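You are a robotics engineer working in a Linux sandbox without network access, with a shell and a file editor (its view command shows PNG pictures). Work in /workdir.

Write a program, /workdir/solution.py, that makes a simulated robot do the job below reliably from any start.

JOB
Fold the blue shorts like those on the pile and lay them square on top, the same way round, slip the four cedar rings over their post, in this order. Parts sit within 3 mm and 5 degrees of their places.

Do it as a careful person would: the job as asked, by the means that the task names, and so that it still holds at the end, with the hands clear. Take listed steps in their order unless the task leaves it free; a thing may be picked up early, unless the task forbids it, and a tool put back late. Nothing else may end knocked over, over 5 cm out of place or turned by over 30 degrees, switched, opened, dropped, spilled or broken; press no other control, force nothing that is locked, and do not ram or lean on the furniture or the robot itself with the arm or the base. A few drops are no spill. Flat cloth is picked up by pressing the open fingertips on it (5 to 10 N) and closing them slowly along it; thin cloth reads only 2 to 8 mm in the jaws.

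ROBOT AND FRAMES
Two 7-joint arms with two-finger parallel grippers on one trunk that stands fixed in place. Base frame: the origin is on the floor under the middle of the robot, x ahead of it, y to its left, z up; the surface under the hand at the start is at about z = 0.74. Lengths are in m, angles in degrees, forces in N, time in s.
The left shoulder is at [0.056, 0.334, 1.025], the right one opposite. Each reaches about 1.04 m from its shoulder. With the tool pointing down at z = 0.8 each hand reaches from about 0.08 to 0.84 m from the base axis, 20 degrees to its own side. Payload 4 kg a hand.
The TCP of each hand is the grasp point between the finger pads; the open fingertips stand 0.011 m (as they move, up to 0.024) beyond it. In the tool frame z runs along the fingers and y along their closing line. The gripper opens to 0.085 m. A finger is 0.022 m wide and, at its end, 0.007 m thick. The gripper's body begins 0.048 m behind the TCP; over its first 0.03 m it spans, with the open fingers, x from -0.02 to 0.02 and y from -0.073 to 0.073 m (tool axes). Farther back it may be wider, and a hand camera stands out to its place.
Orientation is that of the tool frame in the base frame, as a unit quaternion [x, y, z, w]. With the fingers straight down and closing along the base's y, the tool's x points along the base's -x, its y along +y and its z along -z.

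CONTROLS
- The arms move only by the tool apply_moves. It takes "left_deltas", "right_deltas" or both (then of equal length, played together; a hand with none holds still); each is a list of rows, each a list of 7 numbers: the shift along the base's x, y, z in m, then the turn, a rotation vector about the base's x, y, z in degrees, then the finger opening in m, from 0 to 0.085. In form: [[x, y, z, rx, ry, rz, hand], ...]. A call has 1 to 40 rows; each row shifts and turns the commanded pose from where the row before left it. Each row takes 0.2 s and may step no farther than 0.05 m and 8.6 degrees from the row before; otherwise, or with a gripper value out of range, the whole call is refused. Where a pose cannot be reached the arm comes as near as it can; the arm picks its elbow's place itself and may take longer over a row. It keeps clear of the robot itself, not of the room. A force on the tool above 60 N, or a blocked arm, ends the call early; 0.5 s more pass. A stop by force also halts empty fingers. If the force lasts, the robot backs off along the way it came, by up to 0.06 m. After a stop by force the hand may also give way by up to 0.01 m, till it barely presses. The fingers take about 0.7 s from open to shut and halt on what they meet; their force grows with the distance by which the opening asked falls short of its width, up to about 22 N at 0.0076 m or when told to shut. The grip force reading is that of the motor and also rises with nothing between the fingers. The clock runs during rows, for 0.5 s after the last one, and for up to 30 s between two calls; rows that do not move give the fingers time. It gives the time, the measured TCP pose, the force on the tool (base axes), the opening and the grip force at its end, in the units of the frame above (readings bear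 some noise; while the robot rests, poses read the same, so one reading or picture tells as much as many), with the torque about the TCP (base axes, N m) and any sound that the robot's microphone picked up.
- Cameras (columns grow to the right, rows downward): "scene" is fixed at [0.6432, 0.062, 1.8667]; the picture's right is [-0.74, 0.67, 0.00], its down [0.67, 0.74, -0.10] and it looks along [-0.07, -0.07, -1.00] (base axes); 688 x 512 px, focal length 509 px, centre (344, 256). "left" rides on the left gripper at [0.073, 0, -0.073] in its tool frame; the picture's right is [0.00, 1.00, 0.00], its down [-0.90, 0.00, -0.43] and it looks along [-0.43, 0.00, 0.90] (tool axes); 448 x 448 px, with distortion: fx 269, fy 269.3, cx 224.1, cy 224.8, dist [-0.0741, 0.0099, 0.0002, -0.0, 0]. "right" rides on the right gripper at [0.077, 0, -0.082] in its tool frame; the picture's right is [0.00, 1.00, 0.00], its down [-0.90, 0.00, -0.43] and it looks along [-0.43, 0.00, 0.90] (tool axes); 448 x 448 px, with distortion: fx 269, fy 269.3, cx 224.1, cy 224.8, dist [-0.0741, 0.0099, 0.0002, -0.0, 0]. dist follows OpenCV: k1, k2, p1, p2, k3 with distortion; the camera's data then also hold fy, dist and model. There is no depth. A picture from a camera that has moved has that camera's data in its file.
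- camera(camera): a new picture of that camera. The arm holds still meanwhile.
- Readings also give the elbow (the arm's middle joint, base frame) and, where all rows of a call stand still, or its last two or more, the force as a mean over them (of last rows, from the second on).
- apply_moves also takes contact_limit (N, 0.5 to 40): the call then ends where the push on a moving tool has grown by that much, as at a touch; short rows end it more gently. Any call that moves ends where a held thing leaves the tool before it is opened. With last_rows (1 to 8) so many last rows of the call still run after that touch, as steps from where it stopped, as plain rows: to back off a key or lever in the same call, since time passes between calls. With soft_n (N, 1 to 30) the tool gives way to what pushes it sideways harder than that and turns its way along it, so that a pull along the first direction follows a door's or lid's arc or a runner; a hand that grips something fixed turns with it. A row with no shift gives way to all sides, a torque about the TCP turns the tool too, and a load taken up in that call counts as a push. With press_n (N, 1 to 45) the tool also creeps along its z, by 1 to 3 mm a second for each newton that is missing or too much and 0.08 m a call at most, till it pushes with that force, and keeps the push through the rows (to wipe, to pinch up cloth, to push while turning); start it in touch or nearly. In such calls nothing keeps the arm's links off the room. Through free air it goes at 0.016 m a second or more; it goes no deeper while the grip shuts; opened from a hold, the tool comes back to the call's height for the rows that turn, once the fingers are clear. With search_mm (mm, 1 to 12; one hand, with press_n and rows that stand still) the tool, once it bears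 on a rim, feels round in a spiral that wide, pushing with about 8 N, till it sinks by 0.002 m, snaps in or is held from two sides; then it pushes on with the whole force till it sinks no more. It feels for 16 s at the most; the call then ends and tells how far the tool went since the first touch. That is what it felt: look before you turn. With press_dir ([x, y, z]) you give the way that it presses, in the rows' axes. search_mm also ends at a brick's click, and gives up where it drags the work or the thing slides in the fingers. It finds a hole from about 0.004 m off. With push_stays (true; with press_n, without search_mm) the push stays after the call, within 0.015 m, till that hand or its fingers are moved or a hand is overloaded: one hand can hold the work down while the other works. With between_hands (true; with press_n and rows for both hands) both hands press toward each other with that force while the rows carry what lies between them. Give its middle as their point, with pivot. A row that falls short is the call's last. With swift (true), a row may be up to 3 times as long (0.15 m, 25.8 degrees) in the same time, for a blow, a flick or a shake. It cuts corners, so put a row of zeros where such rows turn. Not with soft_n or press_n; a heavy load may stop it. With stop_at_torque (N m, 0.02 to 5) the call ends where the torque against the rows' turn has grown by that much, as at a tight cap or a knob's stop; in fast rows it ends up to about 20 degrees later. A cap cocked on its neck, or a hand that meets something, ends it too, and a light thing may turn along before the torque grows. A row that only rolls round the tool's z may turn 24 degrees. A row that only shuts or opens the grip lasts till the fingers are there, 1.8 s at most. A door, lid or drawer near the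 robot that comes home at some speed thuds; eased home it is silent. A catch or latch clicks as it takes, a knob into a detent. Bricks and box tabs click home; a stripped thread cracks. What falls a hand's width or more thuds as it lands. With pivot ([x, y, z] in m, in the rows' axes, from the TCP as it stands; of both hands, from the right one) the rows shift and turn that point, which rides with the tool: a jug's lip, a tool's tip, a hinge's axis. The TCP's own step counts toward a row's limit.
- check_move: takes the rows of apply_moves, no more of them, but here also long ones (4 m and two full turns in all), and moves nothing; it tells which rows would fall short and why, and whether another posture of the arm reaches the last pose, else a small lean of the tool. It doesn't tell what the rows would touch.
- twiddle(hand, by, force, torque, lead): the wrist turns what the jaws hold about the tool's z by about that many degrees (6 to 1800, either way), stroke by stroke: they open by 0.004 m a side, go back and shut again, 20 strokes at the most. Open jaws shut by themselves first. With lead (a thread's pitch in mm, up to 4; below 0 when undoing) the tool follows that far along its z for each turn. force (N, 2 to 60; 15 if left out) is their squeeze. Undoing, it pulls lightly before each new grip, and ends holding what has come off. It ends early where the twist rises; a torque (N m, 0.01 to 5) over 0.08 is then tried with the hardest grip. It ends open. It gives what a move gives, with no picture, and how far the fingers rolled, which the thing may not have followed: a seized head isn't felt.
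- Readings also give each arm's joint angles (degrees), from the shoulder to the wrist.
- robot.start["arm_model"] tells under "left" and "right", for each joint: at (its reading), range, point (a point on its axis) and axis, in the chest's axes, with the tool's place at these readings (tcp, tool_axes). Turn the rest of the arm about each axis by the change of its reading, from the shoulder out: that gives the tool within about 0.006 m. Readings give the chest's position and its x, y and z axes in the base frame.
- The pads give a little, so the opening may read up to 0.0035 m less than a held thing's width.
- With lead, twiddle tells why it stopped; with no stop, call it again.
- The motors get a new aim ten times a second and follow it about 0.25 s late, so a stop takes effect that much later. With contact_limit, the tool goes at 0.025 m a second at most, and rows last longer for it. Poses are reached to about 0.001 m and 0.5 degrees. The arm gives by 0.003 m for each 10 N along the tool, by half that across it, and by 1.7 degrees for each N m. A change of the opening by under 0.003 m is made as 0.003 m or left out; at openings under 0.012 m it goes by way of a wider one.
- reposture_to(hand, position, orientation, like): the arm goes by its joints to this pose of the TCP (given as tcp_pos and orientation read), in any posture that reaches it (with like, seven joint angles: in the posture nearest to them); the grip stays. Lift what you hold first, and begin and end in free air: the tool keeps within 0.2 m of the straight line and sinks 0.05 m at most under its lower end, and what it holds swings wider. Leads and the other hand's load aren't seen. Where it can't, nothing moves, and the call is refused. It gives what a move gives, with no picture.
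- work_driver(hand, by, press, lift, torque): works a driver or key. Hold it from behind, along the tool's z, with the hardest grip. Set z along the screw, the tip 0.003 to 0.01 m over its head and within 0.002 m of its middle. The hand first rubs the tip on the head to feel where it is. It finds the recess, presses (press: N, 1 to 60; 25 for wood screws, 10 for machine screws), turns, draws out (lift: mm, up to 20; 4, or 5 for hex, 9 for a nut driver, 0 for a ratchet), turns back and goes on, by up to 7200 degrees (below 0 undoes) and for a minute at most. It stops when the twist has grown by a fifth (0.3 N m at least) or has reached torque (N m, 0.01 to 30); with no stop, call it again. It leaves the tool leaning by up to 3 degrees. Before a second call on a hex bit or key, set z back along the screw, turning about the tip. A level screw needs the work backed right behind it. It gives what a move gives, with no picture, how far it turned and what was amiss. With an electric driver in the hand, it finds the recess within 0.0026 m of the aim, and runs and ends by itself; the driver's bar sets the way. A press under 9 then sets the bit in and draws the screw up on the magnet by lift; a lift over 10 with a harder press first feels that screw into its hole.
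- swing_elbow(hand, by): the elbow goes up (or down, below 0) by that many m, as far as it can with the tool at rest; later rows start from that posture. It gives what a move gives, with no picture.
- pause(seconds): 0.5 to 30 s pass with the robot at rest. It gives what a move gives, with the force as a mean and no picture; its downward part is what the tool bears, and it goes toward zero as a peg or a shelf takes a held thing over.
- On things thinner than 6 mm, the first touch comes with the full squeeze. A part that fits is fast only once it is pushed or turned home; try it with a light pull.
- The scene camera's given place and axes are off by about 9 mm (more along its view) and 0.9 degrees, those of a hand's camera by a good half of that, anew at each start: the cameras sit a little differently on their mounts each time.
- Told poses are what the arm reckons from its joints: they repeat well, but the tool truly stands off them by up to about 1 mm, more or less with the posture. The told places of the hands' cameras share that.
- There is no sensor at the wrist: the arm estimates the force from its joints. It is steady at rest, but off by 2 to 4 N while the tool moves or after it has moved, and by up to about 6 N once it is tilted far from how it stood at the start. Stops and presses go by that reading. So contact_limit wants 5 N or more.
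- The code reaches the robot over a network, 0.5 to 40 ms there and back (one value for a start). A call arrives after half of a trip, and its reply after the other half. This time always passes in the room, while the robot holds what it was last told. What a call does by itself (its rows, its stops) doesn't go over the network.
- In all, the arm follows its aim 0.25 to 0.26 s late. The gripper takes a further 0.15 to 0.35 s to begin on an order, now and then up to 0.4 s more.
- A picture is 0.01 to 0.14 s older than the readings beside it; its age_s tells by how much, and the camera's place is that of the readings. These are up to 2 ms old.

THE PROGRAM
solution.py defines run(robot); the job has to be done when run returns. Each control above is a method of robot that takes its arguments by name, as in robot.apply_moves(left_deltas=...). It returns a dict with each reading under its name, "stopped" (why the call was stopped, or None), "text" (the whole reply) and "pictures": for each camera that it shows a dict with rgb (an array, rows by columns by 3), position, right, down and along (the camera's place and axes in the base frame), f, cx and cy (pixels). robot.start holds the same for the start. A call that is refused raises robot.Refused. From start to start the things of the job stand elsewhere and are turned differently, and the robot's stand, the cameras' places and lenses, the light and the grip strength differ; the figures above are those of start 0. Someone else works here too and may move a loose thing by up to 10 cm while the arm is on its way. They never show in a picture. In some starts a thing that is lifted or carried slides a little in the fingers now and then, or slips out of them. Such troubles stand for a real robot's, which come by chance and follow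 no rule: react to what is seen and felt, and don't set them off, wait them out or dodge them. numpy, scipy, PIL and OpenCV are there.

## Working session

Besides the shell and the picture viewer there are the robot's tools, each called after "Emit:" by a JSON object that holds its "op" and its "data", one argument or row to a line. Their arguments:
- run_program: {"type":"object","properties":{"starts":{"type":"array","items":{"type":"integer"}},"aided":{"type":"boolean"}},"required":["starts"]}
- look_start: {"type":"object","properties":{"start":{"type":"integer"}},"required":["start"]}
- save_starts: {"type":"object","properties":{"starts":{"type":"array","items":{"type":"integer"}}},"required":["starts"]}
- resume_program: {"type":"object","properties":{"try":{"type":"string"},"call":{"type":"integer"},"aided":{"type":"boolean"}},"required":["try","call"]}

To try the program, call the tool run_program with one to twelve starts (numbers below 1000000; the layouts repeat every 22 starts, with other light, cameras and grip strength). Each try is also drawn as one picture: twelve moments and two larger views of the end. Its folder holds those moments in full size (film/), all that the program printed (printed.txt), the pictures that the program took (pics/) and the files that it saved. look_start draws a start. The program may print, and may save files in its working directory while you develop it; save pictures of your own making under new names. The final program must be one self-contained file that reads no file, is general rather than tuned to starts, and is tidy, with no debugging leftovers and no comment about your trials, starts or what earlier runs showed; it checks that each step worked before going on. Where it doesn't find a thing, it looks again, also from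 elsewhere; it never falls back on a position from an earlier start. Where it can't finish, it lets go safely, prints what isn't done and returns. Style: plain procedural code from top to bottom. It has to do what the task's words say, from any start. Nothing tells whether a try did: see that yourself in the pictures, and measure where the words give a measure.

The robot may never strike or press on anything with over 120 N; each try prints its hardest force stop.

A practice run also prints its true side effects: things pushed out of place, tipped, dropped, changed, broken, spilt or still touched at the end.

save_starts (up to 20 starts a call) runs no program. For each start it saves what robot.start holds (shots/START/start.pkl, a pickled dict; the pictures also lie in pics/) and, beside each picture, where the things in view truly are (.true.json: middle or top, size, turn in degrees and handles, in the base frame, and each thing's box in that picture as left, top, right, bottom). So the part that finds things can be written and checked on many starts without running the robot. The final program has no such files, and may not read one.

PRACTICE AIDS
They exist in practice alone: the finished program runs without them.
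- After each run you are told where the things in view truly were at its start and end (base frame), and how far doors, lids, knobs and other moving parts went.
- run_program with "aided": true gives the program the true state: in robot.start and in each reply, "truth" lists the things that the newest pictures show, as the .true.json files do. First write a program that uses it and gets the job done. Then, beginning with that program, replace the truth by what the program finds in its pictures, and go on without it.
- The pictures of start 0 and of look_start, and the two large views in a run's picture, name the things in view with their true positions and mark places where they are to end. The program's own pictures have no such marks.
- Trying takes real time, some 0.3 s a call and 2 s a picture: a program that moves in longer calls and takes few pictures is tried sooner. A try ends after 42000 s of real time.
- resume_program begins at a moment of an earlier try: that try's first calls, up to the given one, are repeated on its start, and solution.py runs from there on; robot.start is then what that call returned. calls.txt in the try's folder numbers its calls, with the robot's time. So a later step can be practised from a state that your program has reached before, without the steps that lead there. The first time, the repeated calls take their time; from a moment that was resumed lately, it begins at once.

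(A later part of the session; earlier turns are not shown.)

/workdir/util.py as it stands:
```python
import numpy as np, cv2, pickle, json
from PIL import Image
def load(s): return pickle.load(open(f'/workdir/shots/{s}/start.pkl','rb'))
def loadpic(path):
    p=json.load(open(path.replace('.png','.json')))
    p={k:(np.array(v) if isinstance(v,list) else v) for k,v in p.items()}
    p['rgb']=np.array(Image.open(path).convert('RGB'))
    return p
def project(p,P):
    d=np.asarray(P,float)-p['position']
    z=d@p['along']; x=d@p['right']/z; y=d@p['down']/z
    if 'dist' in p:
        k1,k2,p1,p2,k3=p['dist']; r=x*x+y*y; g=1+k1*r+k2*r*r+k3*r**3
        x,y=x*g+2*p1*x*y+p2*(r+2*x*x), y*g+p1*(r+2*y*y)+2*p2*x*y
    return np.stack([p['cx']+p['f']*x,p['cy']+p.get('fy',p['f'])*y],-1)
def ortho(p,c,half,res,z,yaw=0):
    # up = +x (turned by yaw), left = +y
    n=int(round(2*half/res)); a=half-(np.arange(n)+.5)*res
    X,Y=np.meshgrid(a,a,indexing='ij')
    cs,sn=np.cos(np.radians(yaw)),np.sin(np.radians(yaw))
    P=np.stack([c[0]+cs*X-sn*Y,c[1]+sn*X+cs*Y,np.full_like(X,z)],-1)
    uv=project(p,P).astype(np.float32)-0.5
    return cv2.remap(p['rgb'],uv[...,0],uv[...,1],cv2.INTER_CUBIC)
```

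View /workdir/v/a.png

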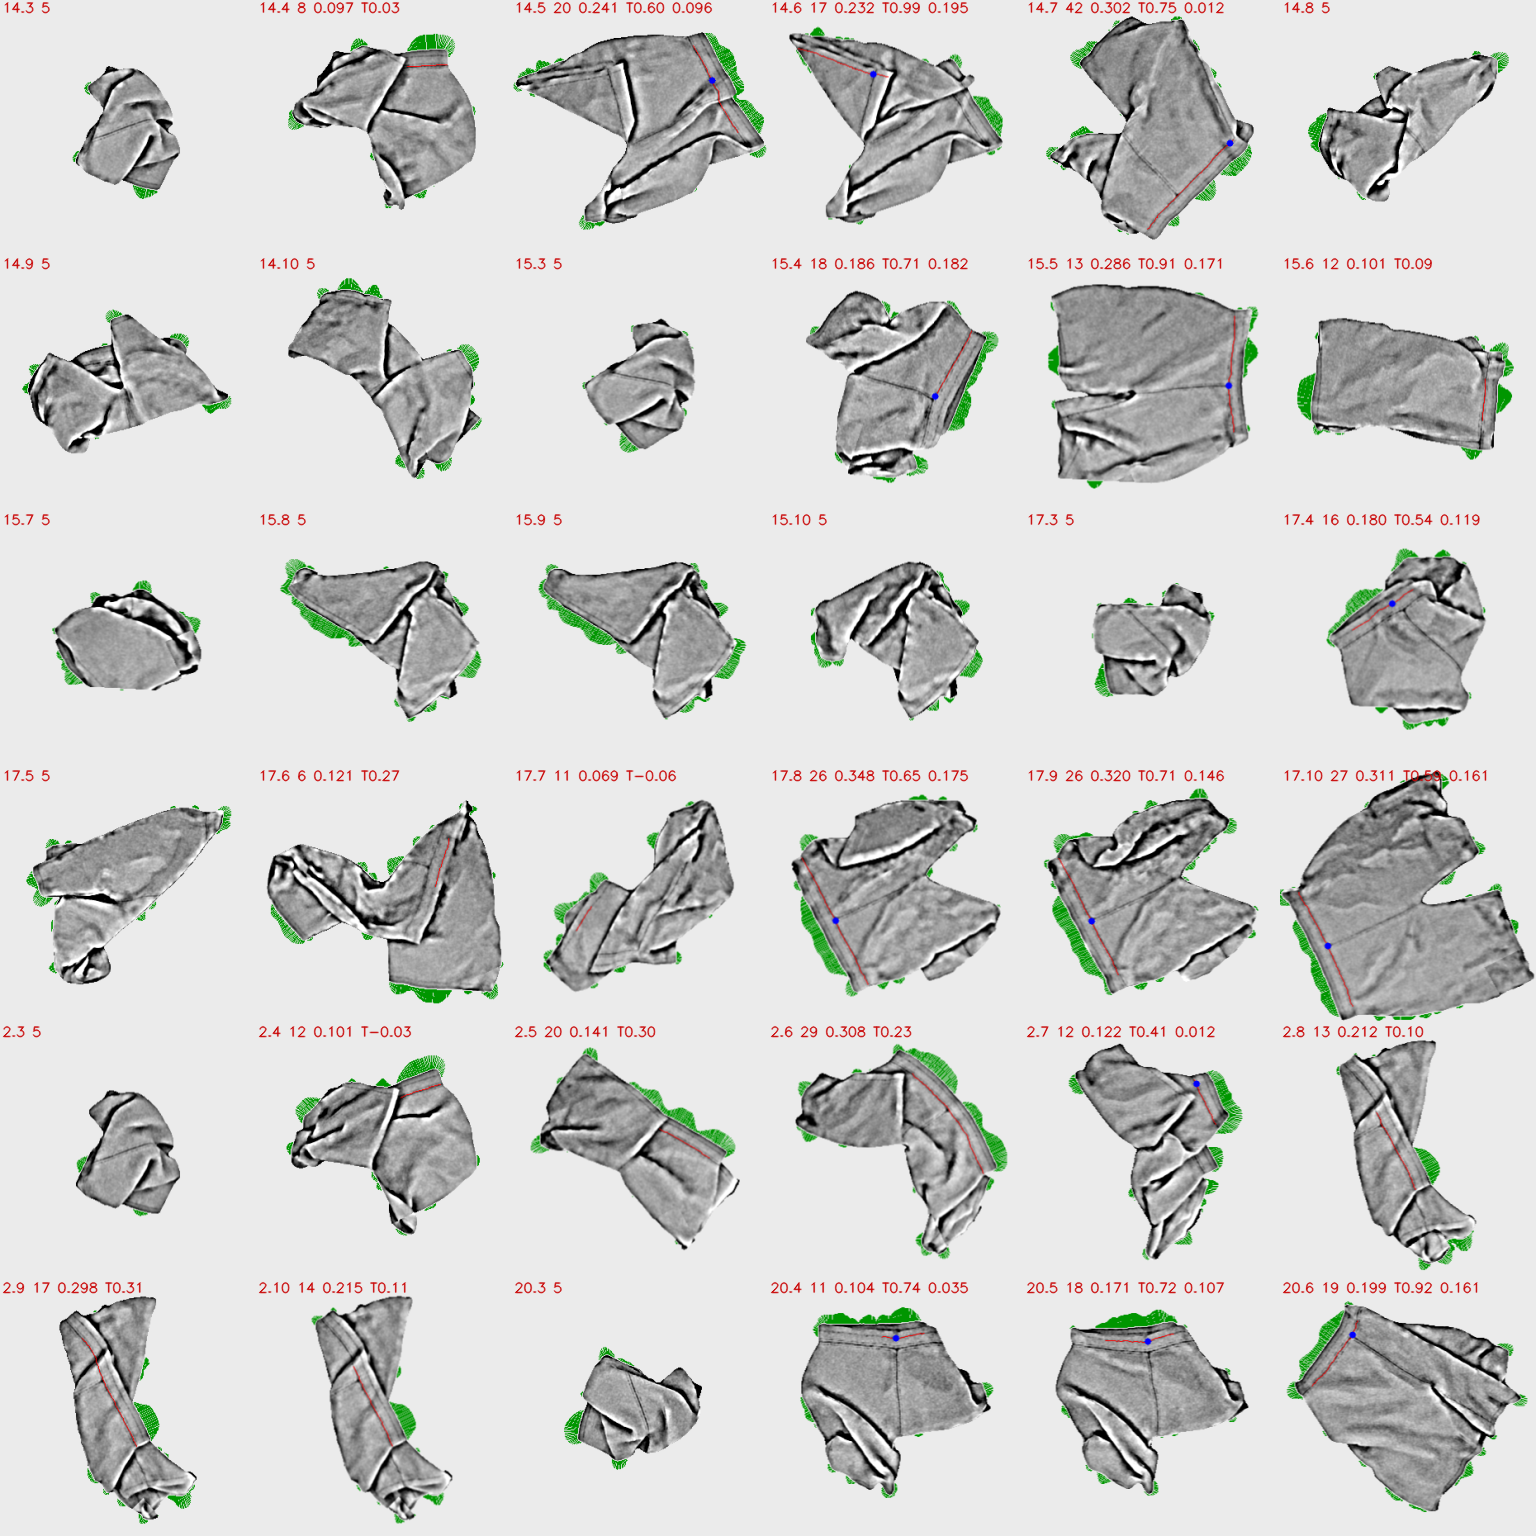

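```bash
cd /workdir && grep -n "def \|^class" cloth.py; sed -n '/^def pattern/,/^class/p;/^class/,/def box/p;/def draw/,/def top/p' cloth.py | cut -c1-420; sed -n 30,102p world.py | cut -c1-300
```

```text
4:def mesh(layers,rows=19,cols=10):
6:    def vid(L,side,r,c):
23:def substeps():
49:def contact(ix,w,n,d):
54:def pairs(f):
61:def find_vt(t,s):
68:def find_ee(t,s):
75:class Cloth:
76:    def __init__(s,layers=2,bend=.02,h=.0022,mu=.5,mu_table=.6,mu_pile=.7,drag=3,dt=.001,squash=1.,rows=19,cols=10,every=8,band=2):
87:    def box(s,b,c,ax,half,r=.006): BOX[b,:3]=c; BOX[b,4:7]=ax; BOX[b,8:11]=-ax[1],ax[0],0; BOX[b,12:15]=np.array(half)-r; BOX[b,16:18]=r+s.h/2,s.mus[b]
88:    def flat(s,o,down): down=np.asarray(down,float); s.x[:]=np.r_[o[:2],.74]+s.uv[:,:1]*down+s.uv[:,1:]*np.cross([0,0,1],down); s.x[:,2]+=s.h*(.5+s.lay); s.v[:]=0
89:    def detect(s):
95:    def under(s,p):
99:    def at(s,k,w): return w@s.x[s.T[k]]
100:    def step(s,att=()):
105:    def settle(s,t=1.5):
109:    def draw(s,im,proj,eye,x=None):
122:    def top(s,c=None,half=.33,size=220,x=None):
class Cloth:
    def __init__(s,layers=2,bend=.02,h=.0022,mu=.5,mu_table=.6,mu_pile=.7,drag=3,dt=.001,squash=1.,rows=19,cols=10,every=8,band=2):
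        s.uv,s.lay,s.T,s.panel=mesh(layers,rows,cols); s.n=len(s.uv); s.dt,s.h,s.every,s.mus=dt,h,every,(mu_table,mu_pile,mu_pile); adj={}
        for t,L in zip(s.T,s.panel):
            for k in range(3): adj.setdefault((*sorted((t[k],t[k-1])),L),[]).append(t[k-2])
        s.E=np.array(sorted({k[:2] for k in adj})); s.E=s.E[np.random.RandomState(0).permutation(len(s.E))]; EI[:len(s.E)]=s.E; s.rest=EF[:len(s.E),0]=np.linalg.norm(s.uv[s.E[:,0]]-s.uv[s.E[:,1]],axis=1)
        B=np.array([(*k[:2],*o) for k,o in adj.items() if len(o)==2]); B=B[np.random.RandomState(0).permutation(len(B))]; a,b,c,d=s.uv[B].transpose(1,0,2); cr=lambda u,v:abs(u[:,0]*v[:,1]-u[:,1]*v[:,0]); cot=lambda u,v:(u*v).sum(1)/cr(u,v)
        c1,c2,c3,c4=cot(b-a,c-a),cot(b-a,d-a),cot(a-b,c-b),cot(a-b,d-b); K=np.c_[c3+c4,c1+c2,-c1-c3,-c2-c4]; area=(cr(b-a,c-a)+cr(b-a,d-a))/2
        k=bend**3*9.81/area/(.213*layers/s.n)*np.where(a[:,0]+b[:,0]<.07,band,1); BI[:len(B)]=B; BF[:len(B),:4]=K; BF[:len(B),4]=1/((K*K).sum(1)+1/(k*dt*dt))
        CNT[0,:7]=s.n,len(s.E),len(B),0,0,every,0; PAR[0,:6]=dt,h,mu,1-drag*dt,.004,squash; s.x,s.v=X[:s.n,:3],V[:s.n,:3]; s.v[:]=0; s.grips={}
        for b in range(3): s.box(b,(9,9,0),(1,0,0),(.1,.1,.1))
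        s.box(0,(0,0,.64),(1,0,0),(3,3,.1))
    def box(s,b,c,ax,half,r=.006): BOX[b,:3]=c; BOX[b,4:7]=ax; BOX[b,8:11]=-ax[1],ax[0],0; BOX[b,12:15]=np.array(half)-r; BOX[b,16:18]=r+s.h/2,s.mus[b]
    def draw(s,im,proj,eye,x=None):
        """z-buffer-free painter's picture with seams; proj maps points to pixels"""
        x=s.x.astype(float) if x is None else x
        if not hasattr(s,'sub'):
            W=np.array([[[1,0,0],[.5,.5,0],[.5,0,.5]],[[.5,.5,0],[0,1,0],[0,.5,.5]],[[.5,0,.5],[0,.5,.5],[0,0,1]],[[.5,.5,0],[0,.5,.5],[.5,0,.5]]]); s.sub=np.einsum('aij,bjk->abik',W,W).reshape(16,3,3)
            s.suv=np.einsum('aij,tjk->taik',s.sub,s.uv[s.T]).reshape(-1,3,2)
        q=np.einsum('aij,tjk->taik',s.sub,x[s.T]).reshape(-1,3,3); px=proj(q.reshape(-1,3)).reshape(-1,3,2); H,Wd=im.shape[:2]
        n=np.cross(x[s.T[:,1]]-x[s.T[:,0]],x[s.T[:,2]]-x[s.T[:,0]]); n/=np.linalg.norm(n,axis=1,keepdims=True)+1e-12; dep=np.linalg.norm(q-eye,axis=-1); ids=np.full((H,Wd),-1,np.int32); pi=np.round(px*8).astype(np.int32)
        for k in np.argsort(-dep.mean(1)): cv2.fillConvexPoly(ids,pi[k],int(k),8,3)
        yy,xx=np.nonzero(ids>=0); k=ids[yy,xx]; a=px[k]; u,v,d=a[:,1]-a[:,0],a[:,2]-a[:,0],np.c_[xx,yy]-a[:,0]; cr=lambda u,v:u[:,0]*v[:,1]-u[:,1]*v[:,0]; D=cr(u,v)+1e-9; w=np.clip(np.c_[0*D,cr(d,v)/D,cr(u,d)/D],-1,2); w[:,0]=1-w.sum(1)
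        uv=(w[...,None]*s.suv[k]).sum(1); nn=n[k//16]; nn*=np.sign(((eye-q[k,0])*nn).sum(1))[:,None]; sh=.5+.5*np.clip(nn@[.3,.25,.92],0,1); z=np.full((H,Wd),.74,np.float32); z[yy,xx]=(w*q[k,:,2]).sum(1)
        sh*=np.clip(1-35*np.maximum(cv2.GaussianBlur(z,(0,0),2.5)-z,0)[yy,xx],.55,1); line=lambda d:np.exp(-(d/.002)**2)
        sh*=1-.22*np.maximum.reduce([line(uv[:,0]-.04),line(uv[:,1])*(uv[:,0]<.28),.6*line(uv[:,0]-.44)]); im[yy,xx]=(sh[:,None]*[75,100,165]).astype(np.uint8); return im
    def top(s,c=None,half=.33,size=220,x=None):
        who=[f.function for f in __import__('inspect').stack(0) if f.function in ('open_out','spread','halve','fold_across','stack','shift','thread','calibrate','look','scan','drag')][-1:]
        k=(kind,*who); s.warn[k]=round(max(s.warn.get(k,0),float(v)),3)
        if kind!='j7': s.m.log('WARN',k,float(v),*[(s.pose(h)[0],round(s.m.lean_of(s.pose(h)[1])),round(s.m.yaw_of(s.pose(h)[1]))) for h in s.m.HANDS])
    def check(s):
        m=s.m; pts={}
        for h in m.HANDS:
            p,R=s.pose(h); sl=m.slack(h,p,R); z=R.apply(m.UP)
            if sl<-.008: s.flag('reach',-sl)
            low=.74-(p[2]-m.hangs_below(R,s.op[h]))
            if low>.006 and m.depth_in(p,s.O,s.A,(0,.72),(-.8,.8)): s.flag('low',low)
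            if (p-s.O)@s.A>.65: s.flag('wall',(p-s.O)@s.A)
            if abs(m.posture(h,p,R)[6])>165: s.flag('j7',abs(m.posture(h,p,R)[6]))
            w=p-.3095*z; e=m.shoulder(h)+m.elbow_for(w-m.shoulder(h)); pts[h]=np.vstack([np.linspace(p-.03*z,w,6),np.linspace(w,e,5)])
        d=np.linalg.norm(pts['left'][:,None]-pts['right'],axis=-1).min()
        if d<.15: s.flag('close',.15-d)
    def apply_moves(s,left_deltas=None,right_deltas=None,**kw):
        m=s.m; D={h:d for h,d in (('left',left_deltas),('right',right_deltas)) if d}; assert len({len(d) for d in D.values()})==1 and len(list(D.values())[0])<=40
        for k in range(len(list(D.values())[0])):
            t=s.r['time_s']; Fake.apply_moves(s,**{h+'_deltas':[d[k]] for h,d in D.items()}); s.r['time_s']=t+.2
            for h,d in D.items():
                p,R=s.pose(h); g=s.op[h]=d[k][6]
                if h in s.held:
                    o,off,w=s.held[h]
                    if o is not None: o[:]=p+R.apply(off)
                    if g>w+.003: del s.held[h]
                else:
                    for o,w,z in [(r,.042,0) for r in s.rings]+[(s.post,.011,.055)]:
                        if g<w and np.linalg.norm(o+z*m.UP-p)<.03: s.held[h]=(o,R.inv().apply(o-p),w)
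                    if g<.006 and h not in s.held: s.held[h]=(None,0,.006)
                s.r[h+'_finger_gap']=s.held[h][2] if h in s.held else g
            s.check()
        s.r['time_s']=round(s.r['time_s']+.5,1); return s.r
    def reposture_to(s,**k):
        r=Fake.reposture_to(s,**k); s.check(); return r
    def camera(s,camera):
        m=s.m; pic=dict(s.start['pictures'][camera]); s.pics+=1
        if camera!='scene':
            p,R=s.pose(camera); ax=R.apply([[0,1,0],[-.9018,0,-.432],[-.432,0,.9018]]); pic.update(position=p+R.apply([.075,0,-.078]),right=ax[0],down=ax[1],along=ax[2])
            eye,ax=m.mounted(dict(pic,camera=camera),s.mount[camera]); ray=(s.rays[camera]@ax).astype(np.float32); ray[...,2]=np.minimum(ray[...,2],-.01)
            hit=lambda z: eye+ray*((z-eye[2])/ray[...,2:]); im=np.zeros((448,448,3),np.uint8)+np.uint8([110,112,115]); P=hit(.74)
            im[m.depth_in(P,s.O,s.A,(0,.72),(-.8,.8))>0]=(215,205,185)
            def poly(shape,o,a,zs):
                if eye[2]<.8: return
                for z in zs:
                    Q=m.at(m.placed(m.evenly(shape,.01),m.at(o),a),z); c=(Q-eye)@ax.T
                    if c[:,2].min()<.03 or abs(c[:,:2]/c[:,2:]).max()>2: continue
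                    uv=cv2.projectPoints(c,np.zeros(3),np.zeros(3),np.array([[pic['f'],0,pic['cx']],[0,pic['fy'],pic['cy']],[0,0,1]]),np.array(pic['dist']))[0]-.5
                    cv2.fillPoly(im,[np.round(uv*16).astype(np.int32)],col,cv2.LINE_AA,4)
            col=(75,100,160); poly(m.FOLDED,*s.pile,(.74,.755,.77)); kind,o,a=s.cloth
            if kind in SPR:
                P=hit(.745); mx,my=(300-((P-o)@m.leftward(a))/.002-.5).astype(np.float32),(300-((P-o)@a)/.002-.5).astype(np.float32)
                k=cv2.remap(SPR[kind][1].astype(np.uint8),mx,my,cv2.INTER_NEAREST)>0; im[k]=cv2.remap(np.ascontiguousarray(SPR[kind][0]),mx,my,cv2.INTER_LINEAR)[k]
            elif kind!='none': poly(getattr(m,kind),o,a,(.74,.748))
            circ=m.way(np.arange(0,360,10))[:,:2]; col=(205,150,80); poly(circ*.042,s.post,s.A,s.post[2]+np.linspace(-.0075,.0075,4))
            for r in s.rings: col=(160,70,50); poly(circ*.021,r,s.A,r[2]+np.linspace(-.0075,.0075,4))
            pic['rgb']=cv2.GaussianBlur(im,(0,0),.5)
        return {'pictures':{camera:pic},'text':'','stopped':None}
if __name__=='__main__':
  for st in map(int,sys.argv[1:]):
    d=f'/tmp/x_start{st}'; os.system(f'rm -rf {d}'); os.makedirs(d); os.chdir(d); m=module(); w=World(st,m); t=time.time(); out=[]
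    def wrap(name,after):
        f=getattr(m,name)
        def g(*a):
            r=f(*a); after(*a); return r
        setattr(m,name,g)
    def laid(lead,plan,width,lengths):
        c,p,f=plan; p=m.at(p); kind='HALVED' if min(lengths.values())<.3 else {'heap':'open'}.get(w.cloth[0],'flat')
        w.cloth=(kind,p+f*.01+m.leftward(f)*.23,-m.leftward(f)) if kind=='HALVED' else (kind,p,f)
        out.append(f"{kind}:{lead[0]} c{c:.2f} u{(p-w.O)@w.A:.2f} v{(p-w.O)@w.L:.2f} h{m.wrap(m.heading(f)-m.heading(w.A)):.0f}")
    wrap('lay',laid); wrap('fold_across',lambda v,o,a:setattr(w,'cloth',('FOLDED',o+a*.265,a))); wrap('stack',lambda *a:setattr(w,'cloth',('none',0,0)))
    wrap('drag',lambda p,g:(out.append('drag'),setattr(w,'cloth',(w.cloth[0],w.cloth[1]+m.at(g-p),w.cloth[2]))))
    m.run(w)
    print(st,*out,sep=' | '); print('   ',w.warn,'rings',[round(float(m.span(r,w.post))*1000,1) for r in w.rings],'pile',np.round(m.span(m.now['pile'][0],w.pile[0]),4),f"t={w.r['time_s']} pics={w.pics} cpu={time.time()-t:.0f}",flush=True)
```

```bash
cd /workdir && sed -n 1,22p cloth.py | cut -c1-400; sed -n 89,108p cloth.py | cut -c1-300; cat mk.sh; grep -n "MOVE!\|TRAVEL!" runs/018_start*/log.txt | cut -c6-420 | head -60
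```

```text
# my own rough cloth model (position-based), for screening moves
import numpy as np,cv2
from jit import *
def mesh(layers,rows=19,cols=10):
    xs=np.linspace(0,.46,rows); kc=int(np.argmin(abs(xs-.28))); ids={}; uv=[]; T=[]; panel=[]; lay=[]
    def vid(L,side,r,c):
        seam=c==cols-1 or (c==0 and r>=kc); key=(0 if seam else L,0 if c==0 and r<=kc else side,r,c)
        if key not in ids:
            ids[key]=len(uv); a=np.interp(xs[r],[xs[kc],.46],[0,.03]); b=np.interp(xs[r],[0,.04,.15,.26,.46],[.178,.186,.24,.27,.285]); uv.append((xs[r],side*(a+(b-a)*c/(cols-1)))); lay.append((layers-1)/2 if seam else L)
        return ids[key]
    for L in range(layers):
        for side in (1,-1):
            for r in range(rows-1):
                for c in range(cols-1):
                    q=[vid(L,side,r+a,c+b) for a,b in ((0,0),(1,0),(1,1),(0,1))]; q=q if (r+c)%2 else q[1:]+q[:1]
                    T+=[(q[0],q[1],q[2]),(q[0],q[2],q[3])]; panel+=[L,L]
    return np.array(uv),np.array(lay),np.array(T),np.array(panel)
M=3000; X,P,V=array(M),array(M),array(M); EI,EF=array(3*M,2,np.int32),array(3*M,1); BI,BF=array(3*M,4,np.int32),array(3*M,8); CM=60000
CI,CF=array(CM,4,np.int32),array(CM,12); AI,AF=array(400,4,np.int32),array(400,12); BOX=array(3,20); PAR=array(1,12); CNT=array(1,12,np.int32)
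SI,SB,TI,TB=array(3*M,4,np.int32),array(3*M,8),array(3*M,8,np.int32),array(3*M,8)
nV,nE,nB,nC,nA,nS,nT=[I(off(CNT)+4*k) for k in range(7)]; par=lambda k:lds(PAR,0,k)  # dt,h,mu_cloth,damp,margin,squash
@kernel
    def detect(s):
        CNT[0,3]=0; x=X[:s.n]; vr=s.v-s.v.mean(0); PAR[0,4]=mg=np.clip(1.5*np.sqrt((vr*vr).sum(1).max())*s.dt*s.every,.001,.008); r=(s.h+mg)*np.float32([1,1,1,0]); ax=np.ptp(s.x,axis=0).argmax()
        o=np.argsort(x[:,ax]); SI[:s.n,0]=o; SB[:s.n,:4]=SB[:s.n,4:]=xo=x[o]; a,b,c=x[s.T.T]; n=len(s.T); TI[:n,:3]=s.T; TB[:n,:4]=lo=np.minimum(np.minimum(a,b),c)-r; TB[:n,4:]=hi=np.maximum(np.maximum(a,b),c)+r
        TI[:n,4]=np.searchsorted(xo[:,ax],lo[:,ax]); TI[:n,5]=np.searchsorted(xo[:,ax],hi[:,ax]); CNT[0,6]=n; find_vt()
        a,b=x[s.E.T]; lo,hi=np.minimum(a,b)-r/2,np.maximum(a,b)+r/2; o=np.argsort(lo[:,ax]); n=len(o); lo,hi=lo[o],hi[o]; SI[:n,:2]=TI[:n,:2]=s.E[o]; SB[:n,:4]=TB[:n,:4]=lo; SB[:n,4:]=TB[:n,4:]=hi
        TI[:n,4]=np.arange(1,n+1); TI[:n,5]=np.searchsorted(lo[:,ax],hi[:,ax]); CNT[0,6]=n; find_ee()
    def under(s,p):
        """(triangle, weights, height) of every layer over a point of the plane, bottom first"""
        a,b,c=s.x[s.T.T].astype(float); u,v,d=b-a,c-a,np.asarray(p)[:2]-a[:,:2]; cr=lambda u,v:u[:,0]*v[:,1]-u[:,1]*v[:,0]; D=cr(u,v)+1e-15; w=np.c_[0*D,cr(d,v)/D,cr(u,d)/D]; w[:,0]=1-w.sum(1)
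        return sorted([(k,w[k],w[k]@s.x[s.T[k],2]) for k in np.nonzero(w.min(1)>=0)[0]],key=lambda h:h[2])
    def at(s,k,w): return w@s.x[s.T[k]]
    def step(s,att=()):
        """att: (triangle, weights, from, to) for each held point"""
        s.detect(); n=CNT[0,4]=len(att)
        if n: k,w,a,b=map(np.array,zip(*att)); AI[:n,:3]=s.T[k]; AF[:n,:3]=w; AF[:n,3]=.8/(w*w).sum(1); AF[:n,4:7]=a; AF[:n,8:11]=(b-a)/s.every
        substeps()
    def settle(s,t=1.5):
        for k in range(int(t/s.dt/s.every)):
            s.step()
            if k>10 and np.percentile(abs(s.v),99)<.004: break
#!/bin/bash
cat "$@" > /workdir/solution.py
018_start14/log.txt:54:   MOVE! t=149.4 real=391 l:[0.471, 0.814, 0.874] lean0 F[0.3, -0.9, 1.8] g0.03 ['heard: thud', 'stopped in row 17 (left hand): the held thing left the tool; the commanded pose is now the measured one']
018_start14/log.txt:141:   MOVE! t=364.9 real=2885 r:[0.522, 0.298, 0.905] lean19 F[-1.8, 0.6, -1.7] g0.0851 ['right hand out of reach, approached as far as the arm can: row 19 (row 19: the arm would meet the other arm; short by 0.03 m and 3.0 degrees)']
018_start14/log.txt:142:   TRAVEL! t=364.9 real=2885 r:[0.522, 0.298, 0.905] lean19 F[-1.8, 0.6, -1.7] g0.0851 ['right hand out of reach, approached as far as the arm can: row 19 (row 19: the arm would meet the other arm; short by 0.03 m and 3.0 degrees)']
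018_start14/log.txt:148:   MOVE! t=376.6 real=3269 l:[0.748, 0.414, 1.132] lean35 F[0.7, -1.4, -1.7] g0.0032 r:[0.49, 0.369, 1.134] lean40 F[-1.8, 0.4, 0.9] g0.0 ['stopped in row 11 (right hand): the held thing left the tool; the commanded pose is now the measured one']
018_start14/log.txt:178:   TRAVEL! t=465.9 real=4550 r:[0.276, 0.566, 0.902] lean49 F[-3.4, 0.6, 0.8] g0.0851 ['right hand out of reach, approached as far as the arm can: row 25 (row 25: the arm would meet the other arm; short by 0.022 m and 2.0 degrees)']
018_start15/log.txt:93:   MOVE! t=346.0 real=2724 l:[0.569, 0.137, 1.219] lean35 F[0.9, 0.5, -0.6] g0.0032 r:[0.803, -0.039, 1.22] lean44 F[-1.3, 1.4, 0.2] g0.0 ['stopped in row 14 (right hand): the held thing left the tool; the commanded pose is now the measured one']
018_start15/log.txt:115:   MOVE! t=418.7 real=3695 r:[1.025, -0.044, 0.788] lean64 F[-0.6, 2.3, 1.7] g0.0504 ['right hand out of reach, approached as far as the arm can: row 4 (row 4: joint 4 at its end (1 is at the shoulder); short by 0.021 m and 0.0 degrees)']
018_start17/log.txt:108:   MOVE! t=319.1 real=1992 l:[0.689, 0.393, 1.225] lean22 F[4.8, -1.1, 0.1] g0.0046 r:[0.535, 0.27, 1.223] lean41 F[1.9, 0.5, 1.6] g0.0 ['stopped in row 21 (right hand): the held thing left the tool; the commanded pose is now the measured one']
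018_start17/log.txt:180:   MOVE! t=558.0 real=4925 r:[0.813, -0.182, 0.855] lean45 F[1.2, 0.7, -0.8] g0.0851 ['right hand out of reach, approached as far as the arm can: row 2 (row 2: joint 4 at its end (1 is at the shoulder); short by 0.045 m and 6.0 degrees)']
018_start17/log.txt:186:   MOVE! t=574.6 real=5175 l:[0.601, 0.18, 0.861] lean1 F[3.8, -2.3, 1.3] g0.0028 r:[0.746, -0.211, 0.894] lean1 F[1.4, 1.1, 0.6] g0.0 ['stopped in row 4 (right hand): the held thing left the tool; the commanded pose is now the measured one']
018_start2/log.txt:33:   MOVE! t=117.6 real=305 l:[0.698, 0.254, 0.764] lean0 F[-1.0, 1.8, 0.8] g0.0409 ["stopped in row 1 (left hand): the force on the tool changed by as much as was asked; the commanded pose now lies on the row's line, as far along as the tool got"]
018_start2/log.txt:83:   MOVE! t=203.5 real=1485 l:[0.415, 0.856, 0.813] lean35 F[-4.4, 3.2, -0.2] g0.0504 r:[0.211, 0.584, 0.786] lean49 F[0.2, 2.4, -0.6] g0.0491 ['right hand out of reach, approached as far as the arm can: row 3 (row 3: the arm would meet the other arm; short by 0.036 m and 0.0 degrees)']
018_start2/log.txt:87:   MOVE! t=208.1 real=1643 r:[0.211, 0.583, 0.821] lean49 F[-2.2, 0.1, -1.4] g0.0851 ['right hand out of reach, approached as far as the arm can: row 2 (row 2: the arm would meet the other arm; short by 0.038 m and 0.0 degrees)']
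018_start2/log.txt:96:   MOVE! t=253.8 real=2263 l:[0.454, 0.932, 0.779] lean1 F[-1.2, -1.5, 1.2] g0.0353 r:[0.191, 0.567, 0.783] lean59 F[-1.5, 0.8, -0.6] g0.0311 ["right hand out of reach, approached as far as the arm can: row 2 (row 2: the arm would meet the robot's body; short by 0.022 m and 0.0 degrees)"]
018_start2/log.txt:100:   MOVE! t=256.7 real=2290 r:[0.19, 0.566, 0.785] lean60 F[-1.5, 1.7, -1.0] g0.0851 ['right hand out of reach, approached as far as the arm can: row 1 (row 1: the arm would meet the other arm; short by 0.038 m and 0.0 degrees)']
018_start2/log.txt:109:   MOVE! t=304.9 real=2904 l:[0.531, 0.937, 0.785] lean10 F[-1.0, 2.4, 0.4] g0.0331 r:[0.213, 0.599, 0.781] lean60 F[0.2, 0.0, -0.5] g0.0304 ['right hand out of reach, approached as far as the arm can: row 2 (row 2: the arm would meet the other arm; short by 0.032 m and 0.0 degrees)']
018_start2/log.txt:143:   MOVE! t=390.8 real=4058 r:[0.207, 0.444, 0.918] lean48 F[-0.6, -0.4, -2.1] g0.0851 ['right hand out of reach, approached as far as the arm can: row 23 (row 23: the arm would meet the other arm; short by 0.036 m and 4.0 degrees)']
018_start2/log.txt:144:   TRAVEL! t=390.8 real=4058 r:[0.207, 0.444, 0.918] lean48 F[-0.6, -0.4, -2.1] g0.0851 ['right hand out of reach, approached as far as the arm can: row 23 (row 23: the arm would meet the other arm; short by 0.036 m and 4.0 degrees)']
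018_start2/log.txt:146:   MOVE! t=392.1 real=4061 l:[0.632, 0.809, 0.882] lean9 F[-1.6, 1.4, 0.1] g0.0785 r:[0.207, 0.443, 0.918] lean48 F[-0.8, -1.0, -1.1] g0.0779 ['right hand out of reach, approached as far as the arm can: row 1 (row 1: the arm would meet the other arm; short by 0.041 m and 4.0 degrees)']
018_start2/log.txt:153:   MOVE! t=419.0 real=4130 r:[0.204, 0.446, 0.917] lean49 F[-2.1, -0.5, -2.1] g0.0851 ['right hand out of reach, approached as far as the arm can: row 23 (row 23: the arm would meet the other arm; short by 0.036 m and 4.0 degrees)']
018_start2/log.txt:154:   TRAVEL! t=419.0 real=4130 r:[0.204, 0.446, 0.917] lean49 F[-2.1, -0.5, -2.1] g0.0851 ['right hand out of reach, approached as far as the arm can: row 23 (row 23: the arm would meet the other arm; short by 0.036 m and 4.0 degrees)']
018_start2/log.txt:156:   MOVE! t=420.2 real=4134 l:[0.618, 0.822, 0.882] lean9 F[-1.8, 0.0, 0.2] g0.0785 r:[0.203, 0.446, 0.918] lean49 F[-2.3, -0.7, -1.8] g0.0779 ['right hand out of reach, approached as far as the arm can: row 1 (row 1: the arm would meet the other arm; short by 0.041 m and 4.0 degrees)']
018_start2/log.txt:163:   MOVE! t=446.2 real=4211 r:[0.203, 0.445, 0.918] lean48 F[-0.4, -0.5, -0.7] g0.0851 ['right hand out of reach, approached as far as the arm can: row 23 (row 23: the arm would meet the other arm; short by 0.038 m and 4.0 degrees)']
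018_start2/log.txt:164:   TRAVEL! t=446.2 real=4211 r:[0.203, 0.445, 0.918] lean48 F[-0.4, -0.5, -0.7] g0.0851 ['right hand out of reach, approached as far as the arm can: row 23 (row 23: the arm would meet the other arm; short by 0.038 m and 4.0 degrees)']
018_start2/log.txt:166:   MOVE! t=447.4 real=4215 l:[0.62, 0.821, 0.882] lean9 F[-3.8, 1.6, -1.2] g0.0785 r:[0.203, 0.444, 0.918] lean48 F[-0.2, -0.2, -1.1] g0.0779 ['right hand out of reach, approached as far as the arm can: row 1 (row 1: the arm would meet the other arm; short by 0.041 m and 4.0 degrees)']
018_start2/log.txt:178:   MOVE! t=471.2 real=4346 l:[0.363, 0.747, 0.824] lean0 F[0.1, 2.6, 2.8] g0.0137 ["stopped in row 1 (left hand): the force on the tool changed by as much as was asked; the commanded pose now lies on the row's line, as far along as the tool got"]
018_start2/log.txt:209:   MOVE! t=512.7 real=4574 l:[0.363, 0.747, 0.803] lean0 F[-0.1, -0.1, 4.6] g0.0419 ["stopped in row 2 (left hand): the force on the tool changed by as much as was asked; the commanded pose now lies on the row's line, as far along as the tool got"]
018_start2/log.txt:224:   MOVE! t=534.5 real=4681 l:[0.363, 0.747, 0.817] lean0 F[-1.8, 1.6, 0.9] g0.0409 ["stopped in row 1 (left hand): the force on the tool changed by as much as was asked; the commanded pose now lies on the row's line, as far along as the tool got"]
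018_start2/log.txt:239:   MOVE! t=555.4 real=4867 l:[0.363, 0.748, 0.834] lean14 F[-2.4, 0.1, 3.0] g0.0409 ["stopped in row 1 (left hand): the force on the tool changed by as much as was asked; the commanded pose now lies on the row's line, as far along as the tool got"]
018_start20/log.txt:124:   MOVE! t=313.6 real=2776 l:[0.79, -0.158, 0.983] lean39 F[0.0, -0.7, 0.8] g0.0 r:[0.952, -0.266, 0.98] lean41 F[-1.6, 1.5, -1.9] g0.0032 ['stopped in row 6 (left hand): the held thing left the tool; the commanded pose is now the measured one']
018_start20/log.txt:146:   MOVE! t=371.5 real=3982 l:[0.805, -0.084, 1.223] lean54 F[0.7, -2.6, 2.7] g0.0 r:[0.963, -0.455, 1.222] lean65 F[-1.1, 0.9, -3.1] g0.0056 ['stopped in row 17 (left hand): the held thing left the tool; the commanded pose is now the measured one']
018_start20/log.txt:170:   MOVE! t=423.9 real=4622 r:[0.926, -0.311, 0.832] lean36 F[-0.4, 1.1, 2.3] g0.014 ["stopped in row 1 (right hand): the force on the tool changed by as much as was asked; the commanded pose now lies on the row's line, as far along as the tool got"]
018_start20/log.txt:307:   MOVE! t=874.1 real=6378 r:[0.969, -0.292, 0.811] lean40 F[-1.8, 0.5, 1.9] g0.0404 ["stopped in row 2 (right hand): the force on the tool changed by as much as was asked; the commanded pose now lies on the row's line, as far along as the tool got"]
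018_start20/log.txt:333:   MOVE! t=917.5 real=6530 r:[0.976, -0.29, 0.85] lean40 F[-0.8, 0.9, 1.8] g0.0408 ["stopped in row 1 (right hand): the force on the tool changed by as much as was asked; the commanded pose now lies on the row's line, as far along as the tool got"]
018_start20/log.txt:337:   MOVE! t=924.1 real=6574 r:[0.97, -0.292, 0.825] lean40 F[-1.8, 1.5, 0.9] g0.0408 ["stopped in row 1 (right hand): the force on the tool changed by as much as was asked; the commanded pose now lies on the row's line, as far along as the tool got"]
018_start3/log.txt:136:   MOVE! t=332.4 real=3505 l:[0.41, -0.352, 0.774] lean10 F[1.5, 1.1, 0.2] g0.03 r:[0.418, -0.538, 0.772] lean1 F[-0.7, 0.8, 1.3] g0.0321 ['left hand out of reach, approached as far as the arm can: row 1 (row 1: the arm is stretched; short by 0.0 m and 3.0 degrees)']
018_start3/log.txt:161:   MOVE! t=413.6 real=4781 l:[0.481, -0.419, 1.215] lean60 F[0.5, -2.2, -2.6] g0.0073 r:[0.708, -0.463, 1.225] lean25 F[1.2, -0.2, -0.6] g0.0032 ['left hand out of reach, approached as far as the arm can: row 15 (row 15: the arm would meet the other arm; short by 0.012 m and 1.0 degrees)']
018_start3/log.txt:162:   MOVE! t=415.3 real=4852 l:[0.495, -0.491, 1.229] lean69 F[0.6, -2.3, -1.2] g0.0073 r:[0.712, -0.581, 1.231] lean30 F[1.5, 0.5, 0.8] g0.0035 ['left hand out of reach, approached as far as the arm can: row 3 (row 3: the arm would meet the other arm; short by 0.011 m and 2.0 degrees)']
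018_start3/log.txt:212:   MOVE! t=517.0 real=6013 r:[0.864, -0.117, 0.85] lean24 F[0.9, -1.8, 1.0] g0.0408 ["stopped in row 1 (right hand): the force on the tool changed by as much as was asked; the commanded pose now lies on the row's line, as far along as the tool got"]
018_start3/log.txt:283:   MOVE! t=633.1 real=6385 r:[0.877, -0.114, 0.844] lean24 F[1.7, 0.5, 1.5] g0.0405 ["stopped in row 1 (right hand): the force on the tool changed by as much as was asked; the commanded pose now lies on the row's line, as far along as the tool got"]
018_start3/log.txt:287:   MOVE! t=639.2 real=6408 r:[0.877, -0.114, 0.844] lean24 F[1.3, -1.4, 3.9] g0.0405 ["stopped in row 1 (right hand): the force on the tool changed by as much as was asked; the commanded pose now lies on the row's line, as far along as the tool got"]
018_start3/log.txt:291:   MOVE! t=645.3 real=6435 r:[0.878, -0.113, 0.844] lean24 F[1.3, 1.6, 0.4] g0.0405 ["stopped in row 1 (right hand): the force on the tool changed by as much as was asked; the commanded pose now lies on the row's line, as far along as the tool got"]
018_start3/log.txt:295:   MOVE! t=652.5 real=6466 r:[0.878, -0.114, 0.844] lean24 F[1.5, 0.1, 1.0] g0.0405 ["stopped in row 1 (right hand): the force on the tool changed by as much as was asked; the commanded pose now lies on the row's line, as far along as the tool got"]
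018_start3/log.txt:299:   MOVE! t=659.8 real=6498 r:[0.878, -0.114, 0.844] lean24 F[2.0, 1.3, 4.0] g0.0405 ["stopped in row 1 (right hand): the force on the tool changed by as much as was asked; the commanded pose now lies on the row's line, as far along as the tool got"]
018_start6/log.txt:66:   MOVE! t=178.3 real=483 l:[0.551, 0.758, 0.765] lean0 F[-1.2, -1.5, 0.0] g0.0415 ["stopped in row 1 (left hand): the force on the tool changed by as much as was asked; the commanded pose now lies on the row's line, as far along as the tool got"]
018_start6/log.txt:97:   MOVE! t=257.7 real=2053 l:[0.433, -0.032, 0.775] lean2 F[-0.5, -1.8, 0.2] g0.0323 r:[0.667, -0.167, 0.788] lean1 F[0.7, -0.9, -0.6] g0.0323 ["left hand out of reach, approached as far as the arm can: row 1 (row 1: the arm can't take that pose from this posture; short by 0.0 m and 3.0 degrees)"]
018_start6/log.txt:173:   MOVE! t=423.2 real=3787 l:[0.702, 0.356, 0.901] lean1 F[-0.9, -0.3, -1.4] g0.0303 ['heard: thud', 'stopped in row 14 (left hand): the held thing left the tool; the commanded pose is now the measured one']
018_start8/log.txt:75:   MOVE! t=222.6 real=1965 l:[0.897, -0.072, 0.77] lean44 F[-0.7, -4.4, 2.6] g0.0312 r:[0.68, -0.149, 0.786] lean62 F[-0.2, 2.4, 0.5] g0.0323 ['left hand out of reach, approached as far as the arm can: row 1 (row 1: the arm is stretched; short by 0.0 m and 3.0 degrees)']
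018_start8/log.txt:77:   MOVE! t=224.9 real=2012 l:[0.917, -0.05, 0.896] lean45 F[1.5, -2.1, 2.1] g0.0851 
018_start8/log.txt:133:   MOVE! t=413.0 real=4423 r:[0.683, -0.194, 0.909] lean3 F[-6.2, -9.8, 5.0] g0.0851 ['right hand out of reach, approached as far as the arm can: row 11 (row 11: the arm would meet the other arm; short by 0.024 m and 3.0 degrees)']
018_start8/log.txt:134:   TRAVEL! t=413.0 real=4423 r:[0.683, -0.194, 0.909] lean3 F[-6.2, -9.8, 5.0] g0.0851 ['right hand out of reach, approached as far as the arm can: row 11 (row 11: the arm would meet the other arm; short by 0.024 m and 3.0 degrees)']
018_start8/log.txt:136:   MOVE! t=413.7 real=4425 l:[0.784, -0.125, 0.894] lean33 F[-0.5, -1.8, 2.0] g0.0701 r:[0.683, -0.192, 0.909] lean3 F[-0.8, -0.1, -0.8] g0.0704 ['left hand out of reach, approached as far as the arm can: row 1 (row 1: the arm would meet the other arm; short by 0.019 m and 1.0 degrees)', 'right hand out of reach, approached as far as the arm can: row 1 (row 1: the arm would meet the other 
018_start8/log.txt:145:   MOVE! t=429.5 real=4465 l:[0.776, -0.109, 0.91] lean34 F[-2.4, 15.7, 9.6] g0.084 ['left hand out of reach, approached as far as the arm can: row 18 (row 18: the arm would meet the other arm; short by 0.023 m and 2.0 degrees)']
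018_start8/log.txt:146:   TRAVEL! t=429.5 real=4465 l:[0.776, -0.109, 0.91] lean34 F[-2.4, 15.7, 9.6] g0.084 ['left hand out of reach, approached as far as the arm can: row 18 (row 18: the arm would meet the other arm; short by 0.023 m and 2.0 degrees)']
018_start8/log.txt:148:   MOVE! t=430.2 real=4468 l:[0.776, -0.11, 0.91] lean34 F[0.5, -1.8, 1.6] g0.0701 r:[0.692, -0.182, 0.893] lean2 F[-3.0, -0.4, -0.7] g0.0701 ['left hand out of reach, approached as far as the arm can: row 1 (row 1: the arm would meet the other arm; short by 0.024 m and 1.0 degrees)', 'right hand out of reach, approached as far as the arm can: row 1 (row 1: the arm would meet the other arm
018_start8/log.txt:204:   MOVE! t=500.8 real=4743 r:[0.55, -0.146, 0.768] lean0 F[-1.6, 0.0, 1.2] g0.0419 ["stopped in row 1 (right hand): the force on the tool changed by as much as was asked; the commanded pose now lies on the row's line, as far along as the tool got"]
018_start8/log.txt:217:   MOVE! t=522.6 real=5018 l:[0.676, 0.291, 0.84] lean0 F[-2.2, 0.1, 0.7] g0.0408 ["stopped in row 1 (left hand): the force on the tool changed by as much as was asked; the commanded pose now lies on the row's line, as far along as the tool got"]
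018_start8/log.txt:221:   MOVE! t=528.3 real=5043 l:[0.675, 0.291, 0.84] lean0 F[-0.6, -0.6, 1.3] g0.0408 ["stopped in row 1 (left hand): the force on the tool changed by as much as was asked; the commanded pose now lies on the row's line, as far along as the tool got"]
018_start8/log.txt:225:   MOVE! t=532.7 real=5062 l:[0.676, 0.292, 0.84] lean0 F[-1.0, -1.5, 1.0] g0.0408 ["stopped in row 1 (left hand): the force on the tool changed by as much as was asked; the commanded pose now lies on the row's line, as far along as the tool got"]
018_start8/log.txt:229:   MOVE! t=537.2 real=5081 l:[0.676, 0.292, 0.839] lean0 F[-0.6, 0.0, 2.6] g0.0408 ["stopped in row 1 (left hand): the force on the tool changed by as much as was asked; the commanded pose now lies on the row's line, as far along as the tool got"]
```

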